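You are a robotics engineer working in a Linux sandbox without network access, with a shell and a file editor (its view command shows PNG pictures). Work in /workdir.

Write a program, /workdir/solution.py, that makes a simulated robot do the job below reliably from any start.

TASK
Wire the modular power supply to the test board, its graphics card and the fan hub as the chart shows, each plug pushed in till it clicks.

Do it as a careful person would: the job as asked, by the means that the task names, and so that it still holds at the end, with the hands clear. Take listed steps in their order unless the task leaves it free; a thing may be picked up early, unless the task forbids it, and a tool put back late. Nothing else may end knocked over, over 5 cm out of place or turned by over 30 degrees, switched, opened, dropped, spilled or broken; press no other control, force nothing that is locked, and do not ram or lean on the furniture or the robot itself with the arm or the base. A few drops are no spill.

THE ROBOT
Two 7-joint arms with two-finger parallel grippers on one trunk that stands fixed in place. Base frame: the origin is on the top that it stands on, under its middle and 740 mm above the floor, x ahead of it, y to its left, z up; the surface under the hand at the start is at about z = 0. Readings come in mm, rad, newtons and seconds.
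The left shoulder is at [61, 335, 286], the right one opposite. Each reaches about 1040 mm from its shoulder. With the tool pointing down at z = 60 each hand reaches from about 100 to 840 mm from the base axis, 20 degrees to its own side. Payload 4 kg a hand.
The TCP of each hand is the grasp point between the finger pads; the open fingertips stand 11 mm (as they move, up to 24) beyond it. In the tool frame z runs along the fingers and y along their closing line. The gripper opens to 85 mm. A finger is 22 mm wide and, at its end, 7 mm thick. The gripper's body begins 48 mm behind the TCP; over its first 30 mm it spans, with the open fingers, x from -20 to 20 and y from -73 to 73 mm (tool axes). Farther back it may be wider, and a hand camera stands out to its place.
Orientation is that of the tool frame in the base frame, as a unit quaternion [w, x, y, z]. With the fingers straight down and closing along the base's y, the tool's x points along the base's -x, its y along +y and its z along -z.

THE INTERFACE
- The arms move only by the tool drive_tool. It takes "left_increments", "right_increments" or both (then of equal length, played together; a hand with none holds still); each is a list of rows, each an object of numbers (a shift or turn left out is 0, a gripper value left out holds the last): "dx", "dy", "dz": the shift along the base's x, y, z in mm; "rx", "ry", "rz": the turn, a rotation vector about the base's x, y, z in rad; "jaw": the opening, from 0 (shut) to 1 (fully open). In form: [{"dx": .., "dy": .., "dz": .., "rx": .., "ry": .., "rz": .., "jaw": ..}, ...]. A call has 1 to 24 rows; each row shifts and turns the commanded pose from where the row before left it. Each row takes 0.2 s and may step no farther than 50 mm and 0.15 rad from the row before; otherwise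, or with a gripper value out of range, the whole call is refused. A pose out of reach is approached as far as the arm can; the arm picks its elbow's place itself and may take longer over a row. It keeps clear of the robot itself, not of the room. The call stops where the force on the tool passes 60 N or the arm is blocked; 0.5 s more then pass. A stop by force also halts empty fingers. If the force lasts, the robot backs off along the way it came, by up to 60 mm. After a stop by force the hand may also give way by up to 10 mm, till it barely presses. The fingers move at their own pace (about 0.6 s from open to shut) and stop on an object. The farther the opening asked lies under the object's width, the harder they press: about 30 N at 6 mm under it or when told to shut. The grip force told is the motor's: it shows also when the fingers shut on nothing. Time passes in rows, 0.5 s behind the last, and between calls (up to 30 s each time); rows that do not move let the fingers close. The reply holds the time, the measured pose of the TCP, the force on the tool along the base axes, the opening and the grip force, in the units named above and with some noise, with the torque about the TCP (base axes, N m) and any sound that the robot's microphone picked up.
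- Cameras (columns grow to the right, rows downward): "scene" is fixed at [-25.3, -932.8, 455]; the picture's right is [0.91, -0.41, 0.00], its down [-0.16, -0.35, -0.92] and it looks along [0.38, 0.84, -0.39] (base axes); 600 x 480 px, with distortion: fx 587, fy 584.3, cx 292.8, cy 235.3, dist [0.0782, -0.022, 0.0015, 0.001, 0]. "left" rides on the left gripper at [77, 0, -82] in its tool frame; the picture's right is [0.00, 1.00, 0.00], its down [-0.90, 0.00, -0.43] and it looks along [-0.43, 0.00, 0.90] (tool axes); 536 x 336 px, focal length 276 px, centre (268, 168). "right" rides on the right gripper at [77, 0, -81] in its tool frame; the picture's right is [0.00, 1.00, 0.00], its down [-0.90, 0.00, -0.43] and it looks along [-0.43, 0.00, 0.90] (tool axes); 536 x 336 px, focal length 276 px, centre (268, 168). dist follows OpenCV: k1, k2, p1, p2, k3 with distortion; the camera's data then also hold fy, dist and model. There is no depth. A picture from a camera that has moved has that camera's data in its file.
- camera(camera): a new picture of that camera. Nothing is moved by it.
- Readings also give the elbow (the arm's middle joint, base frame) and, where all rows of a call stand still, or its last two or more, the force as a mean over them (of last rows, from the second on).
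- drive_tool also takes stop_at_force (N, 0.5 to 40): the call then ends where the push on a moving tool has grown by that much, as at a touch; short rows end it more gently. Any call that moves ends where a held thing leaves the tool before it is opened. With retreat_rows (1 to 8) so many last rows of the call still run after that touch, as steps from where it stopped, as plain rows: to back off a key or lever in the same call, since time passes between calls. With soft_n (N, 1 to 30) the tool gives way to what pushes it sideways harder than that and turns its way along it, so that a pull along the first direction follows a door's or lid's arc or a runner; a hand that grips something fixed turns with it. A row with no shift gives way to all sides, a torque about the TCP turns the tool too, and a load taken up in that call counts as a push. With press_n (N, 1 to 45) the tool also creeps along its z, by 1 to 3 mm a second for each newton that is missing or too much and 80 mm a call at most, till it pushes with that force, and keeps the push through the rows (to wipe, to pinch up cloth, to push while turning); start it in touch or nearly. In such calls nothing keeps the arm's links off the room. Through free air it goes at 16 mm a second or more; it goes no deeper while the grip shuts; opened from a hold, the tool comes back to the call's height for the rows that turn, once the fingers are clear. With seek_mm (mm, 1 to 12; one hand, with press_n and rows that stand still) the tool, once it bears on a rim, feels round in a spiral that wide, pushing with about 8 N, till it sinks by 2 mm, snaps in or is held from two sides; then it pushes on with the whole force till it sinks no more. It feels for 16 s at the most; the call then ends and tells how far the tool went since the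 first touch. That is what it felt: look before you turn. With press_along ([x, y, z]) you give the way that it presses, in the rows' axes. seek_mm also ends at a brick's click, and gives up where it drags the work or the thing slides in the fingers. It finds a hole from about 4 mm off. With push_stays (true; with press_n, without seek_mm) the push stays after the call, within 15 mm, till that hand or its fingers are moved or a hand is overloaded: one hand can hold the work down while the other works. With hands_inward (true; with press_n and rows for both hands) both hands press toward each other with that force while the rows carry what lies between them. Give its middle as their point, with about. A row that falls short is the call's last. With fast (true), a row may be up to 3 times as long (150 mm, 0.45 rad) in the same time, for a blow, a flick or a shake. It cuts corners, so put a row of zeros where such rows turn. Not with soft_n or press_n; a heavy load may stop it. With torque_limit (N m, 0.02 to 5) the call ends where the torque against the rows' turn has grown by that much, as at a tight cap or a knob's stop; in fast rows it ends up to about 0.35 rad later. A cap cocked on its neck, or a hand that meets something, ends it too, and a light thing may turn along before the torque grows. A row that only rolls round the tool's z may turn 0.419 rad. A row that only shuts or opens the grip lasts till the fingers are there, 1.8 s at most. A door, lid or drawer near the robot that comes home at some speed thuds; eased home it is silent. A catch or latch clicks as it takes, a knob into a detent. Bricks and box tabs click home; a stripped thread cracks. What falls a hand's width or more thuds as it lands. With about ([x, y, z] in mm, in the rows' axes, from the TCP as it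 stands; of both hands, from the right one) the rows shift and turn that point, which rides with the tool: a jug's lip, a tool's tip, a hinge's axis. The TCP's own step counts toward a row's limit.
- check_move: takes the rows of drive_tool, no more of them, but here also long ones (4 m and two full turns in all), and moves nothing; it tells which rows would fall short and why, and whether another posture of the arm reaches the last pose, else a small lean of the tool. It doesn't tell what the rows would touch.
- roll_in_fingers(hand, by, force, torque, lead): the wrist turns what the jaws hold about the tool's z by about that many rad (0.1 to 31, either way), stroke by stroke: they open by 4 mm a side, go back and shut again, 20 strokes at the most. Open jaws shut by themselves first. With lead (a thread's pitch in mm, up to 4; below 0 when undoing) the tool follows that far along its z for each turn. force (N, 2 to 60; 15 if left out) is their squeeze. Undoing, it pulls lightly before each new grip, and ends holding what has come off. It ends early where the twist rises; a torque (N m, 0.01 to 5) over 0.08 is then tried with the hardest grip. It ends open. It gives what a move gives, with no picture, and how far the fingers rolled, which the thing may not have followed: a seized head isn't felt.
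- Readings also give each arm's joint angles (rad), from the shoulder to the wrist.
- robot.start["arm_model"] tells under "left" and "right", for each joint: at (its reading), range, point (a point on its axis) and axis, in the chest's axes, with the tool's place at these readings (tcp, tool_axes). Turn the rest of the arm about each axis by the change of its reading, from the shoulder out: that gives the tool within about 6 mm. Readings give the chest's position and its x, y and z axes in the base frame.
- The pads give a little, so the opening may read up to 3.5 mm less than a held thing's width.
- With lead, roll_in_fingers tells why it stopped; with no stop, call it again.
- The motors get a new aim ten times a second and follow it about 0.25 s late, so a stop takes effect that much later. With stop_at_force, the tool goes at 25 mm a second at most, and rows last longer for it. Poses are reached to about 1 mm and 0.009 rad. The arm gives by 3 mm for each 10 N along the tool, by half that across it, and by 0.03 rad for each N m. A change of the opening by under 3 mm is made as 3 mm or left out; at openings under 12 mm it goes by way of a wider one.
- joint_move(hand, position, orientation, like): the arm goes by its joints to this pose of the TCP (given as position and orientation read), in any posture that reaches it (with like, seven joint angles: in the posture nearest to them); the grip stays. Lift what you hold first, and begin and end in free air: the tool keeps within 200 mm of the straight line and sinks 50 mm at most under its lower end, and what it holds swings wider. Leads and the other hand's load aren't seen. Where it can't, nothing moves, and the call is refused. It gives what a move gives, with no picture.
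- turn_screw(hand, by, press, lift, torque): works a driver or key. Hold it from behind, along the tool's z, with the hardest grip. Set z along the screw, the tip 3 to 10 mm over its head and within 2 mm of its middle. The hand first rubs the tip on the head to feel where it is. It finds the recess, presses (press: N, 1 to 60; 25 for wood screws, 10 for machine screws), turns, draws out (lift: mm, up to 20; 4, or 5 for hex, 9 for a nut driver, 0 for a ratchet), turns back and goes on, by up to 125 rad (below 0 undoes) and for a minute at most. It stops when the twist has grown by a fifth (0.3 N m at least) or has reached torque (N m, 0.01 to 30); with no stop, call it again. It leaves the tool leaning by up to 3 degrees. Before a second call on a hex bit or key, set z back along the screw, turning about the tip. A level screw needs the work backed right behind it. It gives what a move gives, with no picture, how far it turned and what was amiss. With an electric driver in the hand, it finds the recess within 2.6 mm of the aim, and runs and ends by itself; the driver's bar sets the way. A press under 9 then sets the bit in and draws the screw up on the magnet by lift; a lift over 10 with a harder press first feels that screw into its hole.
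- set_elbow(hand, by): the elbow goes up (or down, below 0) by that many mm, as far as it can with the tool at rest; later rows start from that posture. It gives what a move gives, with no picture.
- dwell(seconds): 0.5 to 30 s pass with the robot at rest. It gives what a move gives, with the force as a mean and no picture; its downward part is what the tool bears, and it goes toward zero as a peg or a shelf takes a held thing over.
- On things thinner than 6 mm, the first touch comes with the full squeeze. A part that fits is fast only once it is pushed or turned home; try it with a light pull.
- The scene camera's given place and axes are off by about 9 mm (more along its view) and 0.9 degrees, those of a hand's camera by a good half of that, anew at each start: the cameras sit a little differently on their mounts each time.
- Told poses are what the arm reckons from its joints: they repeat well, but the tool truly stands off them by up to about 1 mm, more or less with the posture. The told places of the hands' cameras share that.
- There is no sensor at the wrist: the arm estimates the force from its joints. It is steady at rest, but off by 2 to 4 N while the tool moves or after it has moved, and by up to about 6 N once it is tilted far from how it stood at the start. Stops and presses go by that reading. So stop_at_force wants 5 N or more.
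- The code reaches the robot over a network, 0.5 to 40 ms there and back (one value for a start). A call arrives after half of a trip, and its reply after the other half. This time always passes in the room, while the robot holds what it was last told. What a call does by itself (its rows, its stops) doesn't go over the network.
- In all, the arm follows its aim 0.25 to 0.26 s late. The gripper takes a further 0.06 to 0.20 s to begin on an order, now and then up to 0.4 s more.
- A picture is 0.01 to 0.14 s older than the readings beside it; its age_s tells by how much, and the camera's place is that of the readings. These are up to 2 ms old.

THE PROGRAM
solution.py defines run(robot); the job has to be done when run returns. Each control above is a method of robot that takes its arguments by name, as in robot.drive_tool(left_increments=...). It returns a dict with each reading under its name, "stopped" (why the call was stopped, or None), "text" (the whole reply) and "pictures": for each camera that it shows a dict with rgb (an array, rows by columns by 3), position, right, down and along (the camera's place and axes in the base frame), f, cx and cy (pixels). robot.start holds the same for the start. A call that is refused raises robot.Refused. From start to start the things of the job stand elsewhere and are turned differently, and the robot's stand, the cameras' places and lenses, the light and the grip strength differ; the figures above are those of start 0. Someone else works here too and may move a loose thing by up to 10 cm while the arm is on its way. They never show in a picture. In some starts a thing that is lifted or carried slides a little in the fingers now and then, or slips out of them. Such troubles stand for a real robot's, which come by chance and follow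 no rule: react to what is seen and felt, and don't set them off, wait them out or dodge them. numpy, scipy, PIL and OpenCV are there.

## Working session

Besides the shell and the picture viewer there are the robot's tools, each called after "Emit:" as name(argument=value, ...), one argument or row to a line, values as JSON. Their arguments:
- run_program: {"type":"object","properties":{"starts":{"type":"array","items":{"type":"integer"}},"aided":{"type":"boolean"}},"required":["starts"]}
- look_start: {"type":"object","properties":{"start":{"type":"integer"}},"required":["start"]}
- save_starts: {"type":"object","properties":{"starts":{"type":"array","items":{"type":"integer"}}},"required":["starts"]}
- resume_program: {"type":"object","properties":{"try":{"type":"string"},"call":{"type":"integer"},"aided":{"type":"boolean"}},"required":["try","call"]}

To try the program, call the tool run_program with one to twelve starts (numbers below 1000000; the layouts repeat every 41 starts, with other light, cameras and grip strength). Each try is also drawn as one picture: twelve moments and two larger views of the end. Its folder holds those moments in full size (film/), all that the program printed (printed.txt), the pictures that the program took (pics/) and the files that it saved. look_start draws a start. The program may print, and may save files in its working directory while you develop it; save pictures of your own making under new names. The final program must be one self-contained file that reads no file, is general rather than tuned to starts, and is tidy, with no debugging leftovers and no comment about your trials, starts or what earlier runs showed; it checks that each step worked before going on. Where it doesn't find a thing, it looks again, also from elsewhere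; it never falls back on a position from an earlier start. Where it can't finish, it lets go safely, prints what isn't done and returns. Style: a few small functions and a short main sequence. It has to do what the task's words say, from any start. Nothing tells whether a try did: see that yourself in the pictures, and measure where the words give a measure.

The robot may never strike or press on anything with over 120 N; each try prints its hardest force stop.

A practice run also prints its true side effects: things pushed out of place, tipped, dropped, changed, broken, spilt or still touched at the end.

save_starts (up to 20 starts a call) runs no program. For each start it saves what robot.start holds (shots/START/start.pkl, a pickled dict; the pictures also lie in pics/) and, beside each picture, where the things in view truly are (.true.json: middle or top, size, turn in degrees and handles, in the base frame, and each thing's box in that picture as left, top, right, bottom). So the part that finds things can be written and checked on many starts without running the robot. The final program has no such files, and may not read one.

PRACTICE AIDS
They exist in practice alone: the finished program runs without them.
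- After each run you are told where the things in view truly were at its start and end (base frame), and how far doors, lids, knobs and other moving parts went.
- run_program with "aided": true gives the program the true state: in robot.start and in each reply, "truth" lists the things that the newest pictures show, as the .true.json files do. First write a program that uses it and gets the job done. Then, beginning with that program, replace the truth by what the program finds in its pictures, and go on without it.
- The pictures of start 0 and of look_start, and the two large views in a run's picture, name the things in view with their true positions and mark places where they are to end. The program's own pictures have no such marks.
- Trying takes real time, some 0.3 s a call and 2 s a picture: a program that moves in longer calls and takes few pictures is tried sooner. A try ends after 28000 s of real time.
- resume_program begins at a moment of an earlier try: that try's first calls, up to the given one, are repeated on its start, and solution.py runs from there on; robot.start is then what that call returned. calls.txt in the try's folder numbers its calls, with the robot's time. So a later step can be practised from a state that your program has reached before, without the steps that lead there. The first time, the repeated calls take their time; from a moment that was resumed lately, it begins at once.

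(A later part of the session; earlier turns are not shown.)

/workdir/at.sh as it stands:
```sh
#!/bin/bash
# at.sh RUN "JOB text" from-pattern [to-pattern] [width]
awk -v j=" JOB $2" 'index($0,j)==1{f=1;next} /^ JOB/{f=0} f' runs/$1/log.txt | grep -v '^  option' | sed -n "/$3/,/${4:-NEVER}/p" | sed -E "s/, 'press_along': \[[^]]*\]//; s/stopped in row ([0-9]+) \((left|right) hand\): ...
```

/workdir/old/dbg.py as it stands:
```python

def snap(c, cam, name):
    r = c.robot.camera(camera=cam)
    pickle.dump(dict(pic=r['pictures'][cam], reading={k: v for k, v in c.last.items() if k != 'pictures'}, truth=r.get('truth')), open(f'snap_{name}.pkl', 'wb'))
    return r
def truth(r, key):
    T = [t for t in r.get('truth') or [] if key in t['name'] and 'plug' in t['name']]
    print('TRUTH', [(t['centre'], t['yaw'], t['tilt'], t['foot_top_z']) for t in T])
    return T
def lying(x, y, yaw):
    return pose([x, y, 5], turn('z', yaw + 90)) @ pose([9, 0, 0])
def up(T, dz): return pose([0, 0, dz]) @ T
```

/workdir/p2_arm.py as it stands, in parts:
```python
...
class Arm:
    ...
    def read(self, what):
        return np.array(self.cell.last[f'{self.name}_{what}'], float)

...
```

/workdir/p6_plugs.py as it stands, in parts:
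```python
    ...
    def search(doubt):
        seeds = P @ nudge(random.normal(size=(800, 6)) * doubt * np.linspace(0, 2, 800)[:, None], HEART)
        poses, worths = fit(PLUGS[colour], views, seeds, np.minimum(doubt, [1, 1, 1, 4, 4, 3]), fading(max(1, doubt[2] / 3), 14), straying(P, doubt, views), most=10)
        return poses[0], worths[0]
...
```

View /workdir/v/a.png

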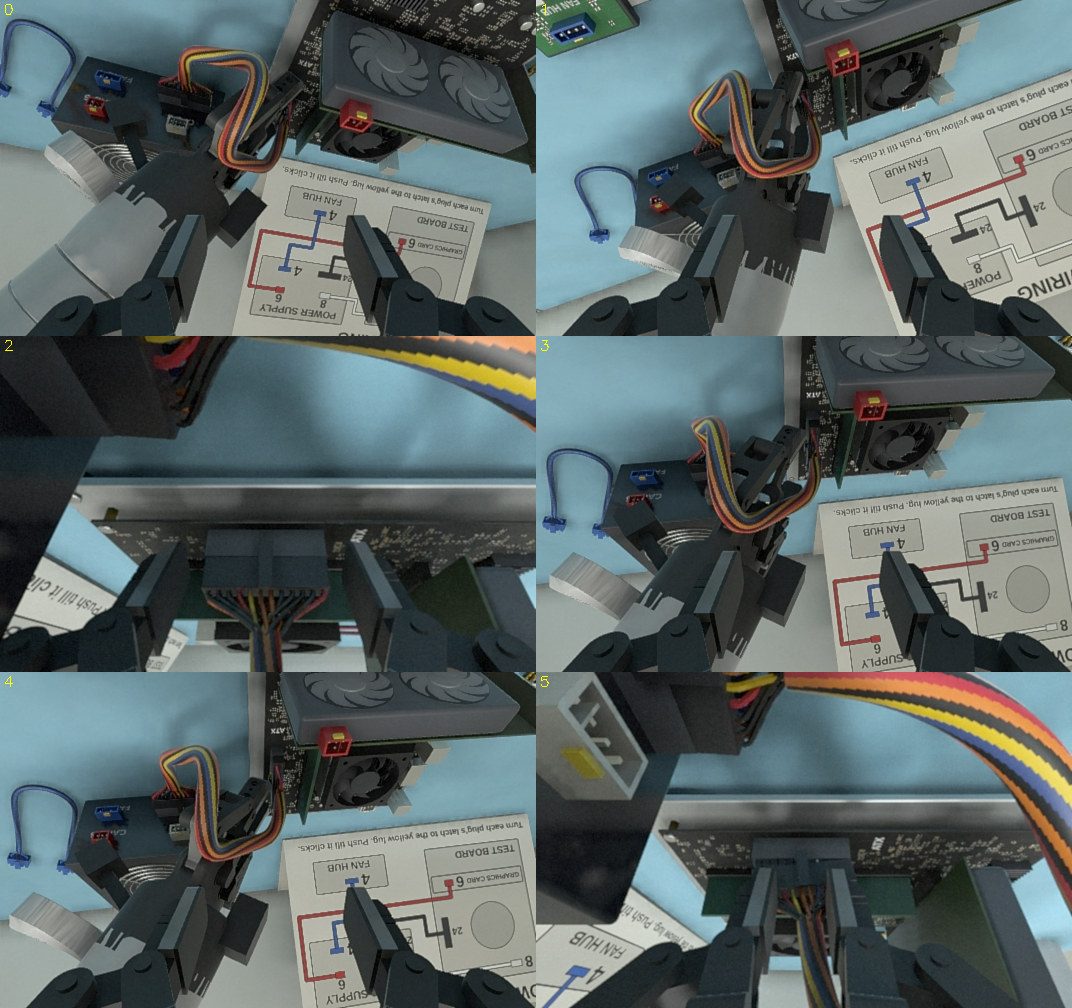

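```bash
cd /workdir && cat > st2.py <<'E'
import sys,glob,re
# black-board attempts: pick, take, stops in withdraws
for run in sorted(sum((glob.glob(f'runs/{b}_*') for b in sys.argv[1:]),[])):
    L=open(run+'/log.txt').read(); o=[]
    for blk in L.split('\n JOB ')[1:]:
        h=blk.split('\n')[0].split()
        stops=len(re.findall(r"'stop_at_force': 12\} stopped",blk))
        if (h[0]=='black' and h[1]=='test') or stops>2:
            p=re.search(r'\n pick (\w+) (\w)\w+ (\w+) (-?\d+)',blk); t=re.search(r'\n\w+ plug, [^:]*: (?:the )?(.*)',blk); k=re.search(r'\n  take (-?\d+) \[ *(\S+)',blk)
            o.append(f"{h[0][:3]}-{h[1][0]} {' '.join(p.groups()[1:]) if p else ''}{' >'+k.group(1)+('+' if k.group(2)[0]!='-' else '-') if k else ''}{' S'+str(stops) if stops else ''}{' '+t.group(1)[:9] if t else ''}")
    print(run[5:8],run[-3:],' | '.join(o))
E
python3 st2.py 040 042 043 044 | cut -c1-200
```

```text
040 128 bla-t r nose -10 >50+
040 132 bla-t r nose -50 plug has  | bla-t r nose -10 >60+
040 135 bla-t r nose 0 >50+
040 144 bla-t r nose -50 >60+
040 146 bla-t r nose 0 >60+
040 148 bla-t l body 0 plug must | bla-t r nose -50 >50+ S1
040 151 bla-t r nose 0 something | bla-t r nose 10 >60+
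040 159 bla-t r nose -10 >50+
040 160 bla-t r nose -50 >50+
040 162 bla-t r nose 0 >60+
042 166 bla-t r nose 0 >70+
042 167 bla-t r nose 0 >60+
042 168 bla-t r nose -50 plug has  | bla-t r nose 0 >60+
042 170 bla-t r nose -10 >50+
042 171 bla-t r nose -10 >60+
042 172 bla-t r nose -50 >50+
042 174 bla-t r nose 0 >90+
042 176 bla-t l nose 20 plug has  | bla-t r nose 0 >60+
042 185 bla-t r nose -50 >50+
042 189 bla-t l body -10 plug must | bla-t r nose -60 >60+
042 192 bla-t r nose 0 >60+
042 203 bla-t r nose 0 >50+
043 205 bla-t r nose 0 >60+
043 216 bla-t r nose -50 >50+
043 218 bla-t r lead 0 plug must | bla-t l body 60 S1
043 219 bla-t r nose 0 >60+
043 220 bla-t r nose -10 >50+
043 221 bla-t r nose 0 >60+
043 222 bla-t r nose 0 >60+
043 223 bla-t r nose 0 >60+
043 225 bla-t r nose 0 >60+
043 243 bla-t r nose -10 >50+
044 251 bla-t r nose -10 >50+
044 255 bla-t r nose -50 >60+
044 265 bla-t r nose 0 something | bla-t r nose 10 >70+
044 268 bla-t  no loose  | bla-t r lead 0 plug must | bla-t l body 60 plug slip | bla-t r lead -15 plug must | bla-t r nose -30 something | bla-t l nose 150 >50+ S18 left arm  | bla-t  no loose  | bla
044 270 bla-t r nose 10 something | bla-t r nose 10 something | bla-t l body 60 S17 | bla-t r flat -160 >60+ | red-p l nose 160 >10- S3
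044 272 bla-t r nose 10 >70+ plug did  | bla-t r body 60
044 275 bla-t r nose 0 something | bla-t r nose 10 >70+
044 276 bla-t r nose 0 >70+
044 277 bla-t r nose -10 >60+
044 278 bla-t r nose 0 >60+
044 279 bla-t r nose 0 >60+
044 282 bla-t r nose -50 >50+
```

```bash
cd /workdir && for r in 265 270 275; do ./at.sh 044_start$r "black test board 0" "pick" "black plug" 175 | grep -v " jm "; done
```

```text
pick handover right nose 0 13 [ 387.2 -285.9 5.4 -0.3 -1.6 -19.5] 77
#158 dr r 288.5 [418.2,-325.7,97.4] F [2.3,1.7,1.2] w 63.2 0.1 {head pan,tilt: [-0.079,1.168]}
#165 dr r 303.9 [399.0,-290.3,48.0] F [-0.1,0.4,1.4] w 63.2 0.0 {saf: 20} {head pan,tilt: [-0.079,1.168]}
#166 snap 22 right
refit black [ 387.2 -285.6 5.4] [-20 2 0] [-0.1 0.3 0. 0.3 3.2 -0.2] 242 245 [0.33 0.46] | truth-est [ 1.4 -1. -0.4] yaw -19.0 tilt 87 z [0.0,15.0]
#167 dr r 305.6 [399.5,-290.0,41.6] F [-1.0,-1.4,9.4] w 63.5 0.9 {saf: 20} {head pan,tilt: [-0.079,1.168]}
#168 dr r 306.7 [399.7,-289.6,41.6] F [0.7,-0.2,1.7] w 63.5 0.5 {saf: 8} STOP3 touch{head pan,tilt: [-0.079,1.168]}
#169 dr r 307.9 [399.1,-289.8,41.9] F [0.6,0.2,3.0] w 63.2 0.0 {saf: 14} STOP3 touch{head pan,tilt: [-0.079,1.168]}
#170 dr r 308.6 [399.1,-289.7,46.9] F [0.9,1.1,-0.9] w 63.2 0.1 {saf: 20} {head pan,tilt: [-0.079,1.168]}
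#171 dr r 310.0 [399.2,-289.1,47.2] F [-0.2,0.6,-0.5] w 2.8 0.1 {head pan,tilt: [-0.079,1.168]}
#172 dr r 311.1 [410.8,-294.7,48.6] F [0.8,0.1,-0.6] w 2.8 0.0 {saf: 20} {head pan,tilt: [-0.079,1.168]}
#173 dr r 313.3 [409.5,-293.2,26.8] F [-0.4,0.0,0.7] w 2.8 0.1 {saf: 8} {head pan,tilt: [-0.079,1.168]}
#174 dr r 314.4 [407.7,-298.7,26.2] F [-2.7,-10.3,-2.5] w 61.7 0.0 {head pan,tilt: [-0.079,1.168]}
#175 dr r 315.7 [407.3,-299.2,26.2] F [0.4,-2.3,-0.1] w 63.2 0.0 {saf: 8} STOP4 touch{head pan,tilt: [-0.079,1.168]}
#176 dr r 317.4 [404.9,-298.1,25.8] F [0.6,-6.3,1.1] w 62.9 0.0 {saf: 14} STOP5 touch{head pan,tilt: [-0.079,1.168]}
black plug,test board: something is in the way of the fingers
pick handover right nose 10 12 [ 393.1 -240.4 5.3 0.2 -0.8 -22.5] 84
#120 dr r 221.0 [434.1,-279.4,82.5] F [0.9,-0.3,0.4] w 63.2 0.1 
#127 dr r 235.4 [401.9,-244.3,49.0] F [-1.0,0.7,0.2] w 63.2 0.1 {saf: 20} 
#128 snap 22 right
refit black [ 393.3 -240.6 5.2] [-23 -1 0] [ 0.3 -0.1 -0.1 -0.1 -0.6 -0.1] 323 322 [0.31 0.66] | truth-est [-1.1 -0.3 0.2] yaw -22.0 tilt 88 z [0.0,14.0]
#129 dr r 237.0 [403.4,-244.2,40.1] F [-1.8,-0.6,6.0] w 63.7 0.8 {saf: 20} 
#130 dr r 238.2 [403.7,-244.2,39.7] F [0.5,0.1,2.3] w 63.2 0.0 {saf: 8} STOP3 touch
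#131 dr r 239.5 [403.7,-244.5,39.0] F [-0.1,1.3,0.3] w 63.2 0.0 {saf: 14} STOP4 touch
black plug,test board: something is in the way of the fingers
pick handover right nose 0 13 [ 393.4 -235.2 5.3 0.9 1.5 -16.4] 76
#151 dr r 293.1 [364.2,-203.4,106.2] F [1.6,0.9,-1.0] w 63.3 0.2 
#158 dr r 310.5 [406.8,-239.2,47.3] F [1.5,-0.8,-0.2] w 63.3 0.0 {saf: 20} 
#159 snap 24 right
refit black [ 393.7 -235.3 5.1] [-17 0 1] [ 0.3 0. -0.2 0.2 -1.9 -0.3] 297 296 [0.31 0.65] | truth-est [-0.1 -0.3 0.2] yaw -16.0 tilt 90 z [0.0,14.0]
#160 dr r 312.2 [408.0,-238.6,45.0] F [-1.7,-1.3,14.4] w 64.0 2.6 {saf: 20} 
#161 dr r 313.3 [408.0,-238.5,44.6] F [2.4,-0.4,-0.7] w 63.3 0.0 {saf: 8} STOP3 touch
#162 dr r 314.5 [408.5,-238.5,44.6] F [2.2,-2.2,0.2] w 63.3 0.5 {saf: 14} STOP4 touch
black plug,test board: something is in the way of the fingers
```

```bash
cd /workdir; ls; wc -l p*.py dbg.py; cat b.sh; ls bak; ls -d runs/* 2>/dev/null | tail -5; ls -d */ 
```

```text
at.sh
b.sh
bak
base.py
cal012.pkl
cal1.py
cal10r.npy
cal2.py
chk.py
dbg.py
ds49.pkl
ds68.pkl
e.py
e1.py
e2.py
e3.py
e4.py
e5.py
e_close.py
e_survey.py
ed.py
f.sh
fix012.pkl
g2.py
geo.py
lay.py
layout.pkl
lg.sh
lg2.sh
lib.py
ls1.sh
mk.sh
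mkr.py
mkx.py
mky.py
mont.py
motion.py
ms.py
o1.txt
o2.txt
o40.txt
o43.txt
old
old1
old2
old3
ov.py
p1_head.py
p2_arm.py
p3_vision.py
p4_things.py
p5_cell.py
p6_plugs.py
p7_plan.py
p8_act.py
pics
r50.pkl
runs
seats.pkl
seg.sh
shots
sift.pkl
solution.py
st1.py
st2.py
start0
sub.py
t1.py
t10.py
t11.py
t12.py
t13.py
t14.py
t15.py
t16.py
t17.py
t18.py
t19.py
t2.py
t20.py
t21.py
t22.py
t23.py
t24.py
t25.py
t26.py
t27.py
t28.py
t29.py
t3.py
t30.py
t31.py
t32.py
t33.py
t34.py
t35.py
t36.py
t37.py
t38.py
t39.py
t4.py
t40.py
t41.py
t42.py
t43.py
t44.py
t45.py
t46.py
t47.py
t48.py
t49.py
t5.py
t50.py
t51.py
t52.py
t53.py
t54.py
t55.py
t56.py
t57.py
t58.py
t59.py
t6.py
t60.py
t61.py
t62.py
t63.py
t64.py
t65.py
t66.py
t67.py
t68.py
t69.py
t7.py
t70.py
t71.py
t72.py
t79.py
t8.py
t80.py
t81.py
t82.py
t83.py
t84.py
t85.py
t86.py
t87.py
t9.py
t90.py
t91.py
t92.py
t93.py
t94.py
t95.py
t96.py
t_col.py
v
v1.py
w_040_start132.pkl
w_040_start144.pkl
x1.py
x2.py
x3.py
x4.py
xf.py
xr.py
y0.py
y1.py
   82 p1_head.py
  278 p2_arm.py
  190 p3_vision.py
   75 p4_things.py
  122 p5_cell.py
  115 p6_plugs.py
  294 p7_plan.py
  430 p8_act.py
   80 dbg.py
 1666 total
./mk.sh p1_head.py p2_arm.py p3_vision.py p4_things.py p5_cell.py p6_plugs.py p7_plan.py p8_act.py "$@" dbg.py
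c10
c11
c12
c9
p1_head.py
p2_arm.py
p3_vision.py
p4_things.py
p5_cell.py
p6_plugs.py
p7_plan.py
p8_act.py
runs/044_start277
runs/044_start278
runs/044_start279
runs/044_start282
runs/045_start270
bak/
old/
old1/
old2/
old3/
pics/
runs/
shots/
start0/
v/
```

```bash
cd /workdir; cat p1_head.py p2_arm.py
```

```text
"""Wires the modular power supply to the test board, its graphics card and the fan hub.

Lengths are in mm. A plug's frame has x along its nose, z towards its latch and its origin on the front of its body.
A socket's frame is that of the plug seated in it.
"""
import itertools
from contextlib import suppress
from types import SimpleNamespace as Record

import cv2
import numpy as np
from numpy.linalg import inv, norm
from scipy.optimize import least_squares
from scipy.spatial.transform import Rotation as Rot

random = np.random.default_rng(0)


class Trouble(Exception):
    """A step did not work out."""


# ---------------------------------------------------------------- geometry

def turn(axes, *degrees):
    angles = np.stack(np.broadcast_arrays(*degrees), -1)
    return Rot.from_euler(axes, angles.reshape(-1, len(axes)), degrees=True).as_matrix().reshape(*angles.shape[:-1], 3, 3)


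def pose(place=(0, 0, 0), axes=np.eye(3)):
    place, axes = np.asarray(place, float), np.asarray(axes)
    T = np.zeros(np.broadcast_shapes(place.shape[:-1], axes.shape[:-2]) + (4, 4))
    T[..., :3, :3], T[..., :3, 3], T[..., 3, 3] = axes, place, 1
    return T


def apply(T, points):
    """Points (n, 3) carried by one pose or by a stack of poses."""
    points = np.asarray(points, float)
    return points @ np.swapaxes(T[..., :3, :3], -1, -2) + (T[..., :3, 3] if points.ndim == 1 else T[..., None, :3, 3])


def unit(v):
    return v / (norm(v, axis=-1, keepdims=True) + 1e-9)


def raised(T, by):
    return pose([0, 0, by]) @ T


def change(A, B):
    """Shift and rotation vector from pose A to pose B."""
    return B[:3, 3] - A[:3, 3], Rot.from_matrix(B[:3, :3] @ A[:3, :3].T).as_rotvec()


def between(*poses):
    """Poses in short steps from the first pose (left out) through the others."""
    path = []
    for A, B in zip(poses, poses[1:]):
        move, spin = change(A, B)
        n = int(max(1, np.ceil(norm(move) / 130), np.ceil(norm(spin) / 0.6)))
        path += [pose(A[:3, 3] + move * k / n, Rot.from_rotvec(spin * k / n).as_matrix() @ A[:3, :3]) for k in range(1, n + 1)]
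    return path


def box_gap(points, low, high):
    """Signed distance from points to a box."""
    out = np.maximum(low - points, points - high)
    return norm(np.maximum(out, 0), axis=-1) + np.minimum(out.max(-1), 0)


def angle(A, B):
    """The angles between the axes of poses, in rad."""
    return np.arccos(np.clip(((A[..., :3, :3] * B[..., :3, :3]).sum((-1, -2)) - 1) / 2, -1, 1))


def ahead(by):
    return pose([by, 0, 0])


def back(by):
    return pose([0, 0, -by])


# ---------------------------------------------------------------- arms

LIMITS = np.array([[-2.9, 2.9], [-2.19, 2.19], [-2.9, 2.9], [0.04, 2.53], [-3.05, 3.05], [-2.04, 2.04], [-3.05, 3.05]])
UPPER, FORE, HAND = 421.0, 314.5, 309.5
HAND_BALLS = np.array([[0, 0, -70, 25], [0, 48, -66, 20], [0, -48, -66, 20], [0, 32, -34, 17], [0, -32, -34, 17], [0, 0, -110, 40],
                       [0, 0, -160, 46], [0, 0, -230, 46], [0, 0, -310, 55], [83, 0, -94, 20], [55, 25, -160, 22], [55, -25, -160, 22]], float)
RADII = np.r_[55, 55, 68, 88, 50, 45, HAND_BALLS[:, 3]]
BLOCKED = 100
OVER_LEADS = 190


def tip(width):
    """How far the fingertips stand beyond the TCP at an opening."""
    return 11.1 + 0.93 * (np.sqrt(57.15 ** 2 - (width / 2 - 4.8) ** 2) - 43)


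def crowding(gaps, wanted):
    """A cost for gaps that are smaller than wanted, and a far higher one for overlaps."""
    return 6 * np.clip(1 - gaps / wanted, 0, 1) ** 2 + BLOCKED * (gaps < 0) * (1 - gaps / 20)


def behind(wrists):
    return np.maximum(60 - wrists[..., 0], 0) / 8


class Arm:
    def __init__(self, cell, name):
        self.cell, self.name = cell, name
        self.side = 1 if name == 'left' else -1
        self.shoulder = np.array([60., 330 * self.side, 286])
        self.signs = np.array([-self.side, 1, self.side, 1, self.side, 1, self.side])
        self.lens, self.tint, self.rest = inv(self.tool) @ told(cell.last['pictures'][name]), np.zeros(2), self.joints
        self.grip = None

    def read(self, what):
        return np.array(self.cell.last[f'{self.name}_{what}'], float)

    @property
    def tool(self):
        return pose(self.read('position'), Rot.from_quat(np.roll(self.read('orientation'), -1)).as_matrix())

    @property
    def joints(self):
        return self.read('joint angles')

    @property
    def width(self):
        return float(self.read('width'))

    @property
    def fingers(self):
        return [(0, side * (self.width / 2 + 4), tip(self.width) - z) for side in (-1, 1) for z in (8, 30)]

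    @property
    def force(self):
        return self.read('contact_force')

    @property
    def plug(self):
        return self.tool @ inv(self.grip.pose)

    @property
    def other(self):
        return self.cell.right if self.side > 0 else self.cell.left

    def forward(self, q):
        """Tool poses and the middles of the balls that stand for the arm, at joint angles (n, 7)."""
        q = np.atleast_2d(q) * self.signs
        upper = Rot.from_euler('ZYZ', q[:, :3]).as_matrix()
        fore = upper @ Rot.from_euler('Y', q[:, 3:4]).as_matrix()
        hand = fore @ Rot.from_euler('ZYZ', q[:, 4:]).as_matrix() * [-1, -1, 1]
        elbow = self.shoulder + UPPER * upper[:, :, 2]
        T = pose(elbow + FORE * fore[:, :, 2] + HAND * hand[:, :, 2], hand)
        links = [self.shoulder + k * UPPER * upper[:, :, 2] for k in (0.3, 0.55, 0.8, 1)] + [elbow + k * FORE * fore[:, :, 2] for k in (0.3, 0.65)]
        return T, np.concatenate([np.stack(links, 1), apply(T, HAND_BALLS[:, :3])], 1)

    def postures(self, T):
        """Joint angles that put the tool at T, for many places of the elbow; stretched out where T is too far."""
        wrist = apply(T, [0, 0, -HAND])
        way, reach = unit(wrist - self.shoulder), np.clip(norm(wrist - self.shoulder), 150, UPPER + FORE - 0.01)
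        near = (UPPER ** 2 - FORE ** 2 + reach ** 2) / (2 * reach)
        up, swing = unit([0, 0, 1.] - way * way[2]), np.radians(np.arange(-80, 81, 8))[:, None]
        elbow = near * way + np.sqrt(max(UPPER ** 2 - near ** 2, 1)) * (np.cos(swing) * up + np.sin(swing) * np.cross(way, up))
        upper, fore = unit(elbow), unit(reach * way - elbow)
        hinge = unit(np.cross(upper, fore))
        first = Rot.from_matrix(np.stack([np.cross(hinge, upper), hinge, upper], -1)).as_euler('ZYZ')
        last = Rot.from_matrix(np.stack([np.cross(hinge, fore), hinge, fore], 1) @ T[:3, :3] * [-1, -1, 1]).as_euler('ZYZ')
        bend = np.arccos(np.clip((upper * fore).sum(1), -1, 1))
        both = lambda angles: (angles, angles * [1, -1, 1] + [np.pi, 0, np.pi])
        q = np.vstack([np.c_[a, bend, b] for a in both(first) for b in both(last)]) * self.signs
        return (q + np.pi) % (2 * np.pi) - np.pi

    def from_pedestal(self, points):
        return box_gap(points, self.shoulder - [20, 20, 286], self.shoulder + 20) - 45

    def room(self, points, others=None):
        """The distance from points to the things around and to the other arm (at joint angles `others`)."""
        (tool,), (balls,) = self.other.forward(self.other.joints if others is None else others)
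        gaps = norm(points[..., None, :] - np.r_[balls, apply(tool, self.other.fingers)], axis=-1) - np.r_[RADII, [12] * 4]
        return np.min([self.cell.clearance(points), gaps.min(-1), self.other.from_pedestal(points)], 0)

    def cost(self, q, others=None):
        """How badly postures near the joints' limits and whatever the arm could touch."""
        balls = self.forward(q)[1]
        room = np.minimum(q - LIMITS[:, 0], LIMITS[:, 1] - q)
        wound_up = np.maximum(np.abs(q[:, 2] - q[:, 0]) - 2.8, 0)  # To get there, the forearm would swing round behind the shoulder.
        cost = crowding(room - 0.06, 0.25).sum(1) + BLOCKED * (q[:, 3] < 0.3) + (707 - balls[:, 3, 2]) / 400 + behind(balls[:, 14]) + 15 * wound_up
        gaps = self.room(balls, others)
        gaps[:, 5:] = np.minimum(gaps[:, 5:], self.from_pedestal(balls[:, 5:]) - 20)
        return cost + crowding(gaps - RADII, np.where(RADII > 44, 60, 20)).sum(1)

    def stretch(self, wrists):
        """A cost for places of the wrist that are too near the shoulder, too far from it or behind it."""
        return crowding(230 - np.abs(norm(wrists - self.shoulder, axis=-1) - 490), 60) + behind(wrists)

    def roughly(self, poses):
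        """A quick stand-in for the cost of many tool poses that leaves the arm's postures out."""
        balls = apply(poses, HAND_BALLS[:, :3])
        way = balls[:, 8] - self.shoulder
        gaps = np.min([self.cell.clearance(balls), self.from_pedestal(balls) - 20, self.other.from_pedestal(balls)], 0)
        return (self.stretch(balls[:, 8]) + crowding(gaps - HAND_BALLS[:, 3], 20).sum(1)
                + 4 * np.clip(-(unit(unit(way) - [0, 0, 1.5]) * poses[:, :3, 2]).sum(1), 0, 1))

    def plan(self, path, start=None, others=(None,)):
        """The cheapest chain of postures along tool poses, running on from the joint angles `start` if given.

        `others` tells where the other arm stands at each pose; its last entry holds for the remaining ones."""
        last, total, trail = (self.joints if start is None else start)[None], np.zeros(1), []
        for k, T in enumerate(path):
            q = self.postures(T)
            jump = np.abs(q[:, None] - last[None])
            swerve = jump[..., 1] * np.maximum(jump[..., 0], jump[..., 2]) + jump[..., 4] * jump[..., 5]
            rough = 20 * swerve ** 2 + BLOCKED * ((jump.max(2) > 1.3) | (swerve > 0.45))
            through = total + 0.3 * (jump ** 2).sum(2) + rough * (start is not None or k > 0)
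            trail.append((q, through.argmin(1)))
            cost = self.cost(q, others[min(k, len(others) - 1)])
            total, last = through.min(1) + np.where(cost < BLOCKED, cost / np.sqrt(len(path)), cost), q
        k, chain = total.argmin(), []
        for q, back in reversed(trail):
            chain.insert(0, q[k])
            k = back[k]
        return total.min(), chain

    def move_joints(self, T, q):
        """Goes to a pose and posture close by, or else straight towards the pose. Tells whether the tool got there."""
        try:
            reply = self.cell.call('joint_move', hand=self.name, position=T[:3, 3].tolist(), like=q.tolist(),
                                   orientation=np.roll(Rot.from_matrix(T[:3, :3]).as_quat(), 1).tolist())
        except Trouble:
            reply = self.shift(between(self.tool, T)[0], force=18)
        if reply['stopped']:
            raise Trouble(f'the {self.name} arm was stopped: {reply["stopped"]}')
        return norm(change(self.tool, T)[0]) < 20

    def follow(self, *goals, then=()):
        """Carries a plug along straight lines through the tool poses `goals`, in postures from which the poses `then` can follow."""
        path = between(self.tool, *goals)
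        for k, T in enumerate(path):
            before, (cost, chain) = (self.tool, self.joints), self.plan(path[k:] + list(then), self.joints)
            if cost >= BLOCKED or not self.move_joints(T, chain[0]):
                raise Trouble(f'no free way for the {self.name} arm')
            if norm(self.force) > 18:
                self.move_joints(*before)
                raise Trouble('the lead is caught')

    def above(self, q):
        """A posture near q with the hand drawn back and its fingers lifted over the leads."""
        (T,), _ = self.forward(q)
        lift = OVER_LEADS - apply(T, [0, 0, 24.])[2]
        T = raised(T @ back(lift / 3), 0.75 * lift)
        wrist = apply(T, [0, 0, -HAND]) - self.shoulder
        near = self.postures(pose(unit(wrist) * min(0, 700 - norm(wrist))) @ T)
        return q if lift < 30 else near[np.argmin(norm(near - q, axis=1) + self.cost(near) / 20)]

    def way_to(self, q, detour):
        """Postures in short steps along a free way for the empty hand to the posture q, or None. The search begins with a random detour of that size."""
        def costs(postures):
            tools = self.forward(postures)[0]
            tips, astray = self.room(apply(tools, self.fingers)).min(1), np.maximum(tools[:, 2, 3] - 600, 0) + np.maximum(50 - tools[:, 0, 3], 0)
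            return self.cost(postures) + 20 * np.clip(1 - tips / 110, 0, 2) ** 2 + BLOCKED * (tips < 16) + astray / 25
        way = np.array([self.joints, *np.linspace(self.above(self.joints), self.above(q), 3) + detour * random.normal(size=(3, 7)), q])
        ends, share = costs(way[[0, -1]]).max(), np.linspace(0, 1, 12)[1:, None, None]
        for tries, doubt in enumerate((0, 0.2, 0.4, 0.3, 0.15, 0.8, 0.5, 0.3, 0.2, 1.2, 0.8, 0.5, 0.3, 0.2, 0.1)):
            n = 50 if doubt else 1
            ways = way + random.normal(size=(n, 5, 7)) * np.linspace(0, doubt, n)[:, None, None] * [[0], [0.6], [1], [0.6], [0]]
            legs = np.diff(ways, axis=1)
            along = costs((ways[:, None, :-1] + legs[:, None] * share).reshape(-1, 7)).reshape(n, -1)
            best = np.argmin(along.mean(1) + along.max(1) / 4 + 2 * norm(legs, axis=2).sum(1))
            way = ways[best]
            if along[best].max() < ends + 3 + 3 * tries:
                return [step for a, b in itertools.pairwise(way) for step in np.linspace(a, b, int(np.abs(b - a).max() / 0.8) + 2)[1:]]

    def reach(self, goal, q):
        """Brings the empty hand to a goal and posture. Where the arm does not go as planned, the way is planned anew."""
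        for way in filter(None, (self.way_to(q, detour) for detour in (0, 0, 0.15, 0.3, 0.45))):
            for step in way:
                if min(np.abs(step - end).max() for end in (self.joints, q)) > 0.12:
                    if not self.move_joints(self.forward(step)[0][0], step) or np.abs(step - self.joints).max() > 0.45:
                        break
            else:
                if self.move_joints(goal, q):
                    return
        raise Trouble(f'the {self.name} arm did not get there')

    def safest(self, *goals):
        """The goal at which the arm stays clearest of things if it picks its posture itself. The earlier ones are preferred."""
        postures = np.array([min(self.postures(T), key=lambda q: norm(q - self.joints)) for T in goals])
        return goals[np.argmin(self.cost(postures) + np.linspace(0, 10, len(goals)))]

    def withdraw(self):
        """Draws the open hand back and up from among the leads, never sideways, giving way to any lead that catches on it."""
        self.shift(self.safest(self.tool @ back(60), raised(self.tool @ back(35), 30), self.tool @ back(25)), force=12)
        for _ in range(6):
            lift = OVER_LEADS - apply(self.tool, [0, 0, 24.])[2]
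            if lift < 30:
                break
            goals = [T @ pose(axes=turn('y', lean)) for lean in (0, -15, 15, -30, 30, -45, 45) for T in (raised(self.tool @ back(lift / 3), 0.75 * lift), raised(self.tool, lift))]
            if self.shift(self.safest(*goals), force=12)['stopped']:
                self.shift(pose(30 * unit(self.force * [1, 1, 0.3] + random.normal(size=3))) @ self.tool, force=12)

    def retire(self):
        """Brings the empty hand to its waiting place."""
        for _ in range(3):
            with suppress(Trouble):
                if np.abs(self.joints - self.rest).max() > 0.25:
                    self.reach(self.forward(self.rest)[0][0], self.rest)
                return
        raise Trouble(f'the {self.name} arm did not get out of the way')

    def drive(self, rows, **options):
        return self.cell.call('drive_tool', **{self.name + '_increments': rows}, **options)

    def jog(self, move, n, **options):
        self.drive([dict(zip(('dx', 'dy', 'dz'), (move / n).tolist()))] * n, **options)

    def shift(self, goal, step=25., force=20):
        """A short straight move that ends early if it meets that force."""
        move, spin = change(self.tool, goal)
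        n = int(np.clip(np.ceil(max(norm(move) / step, norm(spin) / 0.1)), 1, 24))
        return self.drive([dict(zip(('dx', 'dy', 'dz', 'rx', 'ry', 'rz'), (np.r_[move, spin] / n).tolist()))] * n, stop_at_force=force)

    def ease(self, goal):
        """Moves gently to a goal close by. Tells whether the tool got there."""
        for force in (8, 14):
            if not self.shift(goal, 3, force)['stopped']:
                break
        return norm(change(self.tool, goal)[0]) < 3

    def jaws(self, width):
        self.drive([{'jaw': float(np.clip(width / 85, 0, 1))}])
        return self.width

    def see(self):
        picture = self.cell.robot.camera(camera=self.name)['pictures'][self.name]
        return View(picture, self.tool @ self.lens, self.tint, self.cell.known())

    def look(self, points, distance, way, unlike=()):
        """Takes a picture of one or more points from about that distance and direction, and from elsewhere than the views `unlike`."""
        n, way, points = 1500, unit(np.array(way, float)), np.atleast_2d(points)
        target = points.mean(0)
        ways = unit(way + random.normal(size=(n, 3)) * np.linspace(0, 0.7, n)[:, None])
        eyes = target + ways * distance * random.uniform(1, 1.4, (n, 1))
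        right = unit(np.cross(random.normal(size=(n, 3)), ways))
        poses = pose(eyes, np.stack([right, np.cross(right, ways), -ways], -1) @ turn('x', -6)) @ inv(self.lens)
        costs = 10 * norm(ways - way, axis=1) + 10 * norm(eyes - target, axis=1) / distance + norm(poses - self.tool, axis=1)[:, :2].sum(1)
        costs += BLOCKED * (self.room(apply(poses, self.fingers)).min(1) < 45)
        costs += 30 * np.mean([self.cell.hidden(point, eyes, self.other) for point in points], 0)
        for view in unlike:
            costs += 20 * np.clip(1 - norm(ways - unit(view.camera[:3, 3] - target), axis=1) / 0.7, 0, 1)
        options = [(costs[k], poses[k], *self.plan([poses[k]])) for k in np.argsort(costs + self.roughly(poses))[:50]]
        for cost, T, effort, (q,) in sorted(options, key=lambda option: option[0] + option[2])[:4]:
            if cost + effort < BLOCKED:
                with suppress(Trouble):
                    self.reach(T, q)
                    return self.see()
        raise Trouble(f'the {self.name} hand cannot look there')
```

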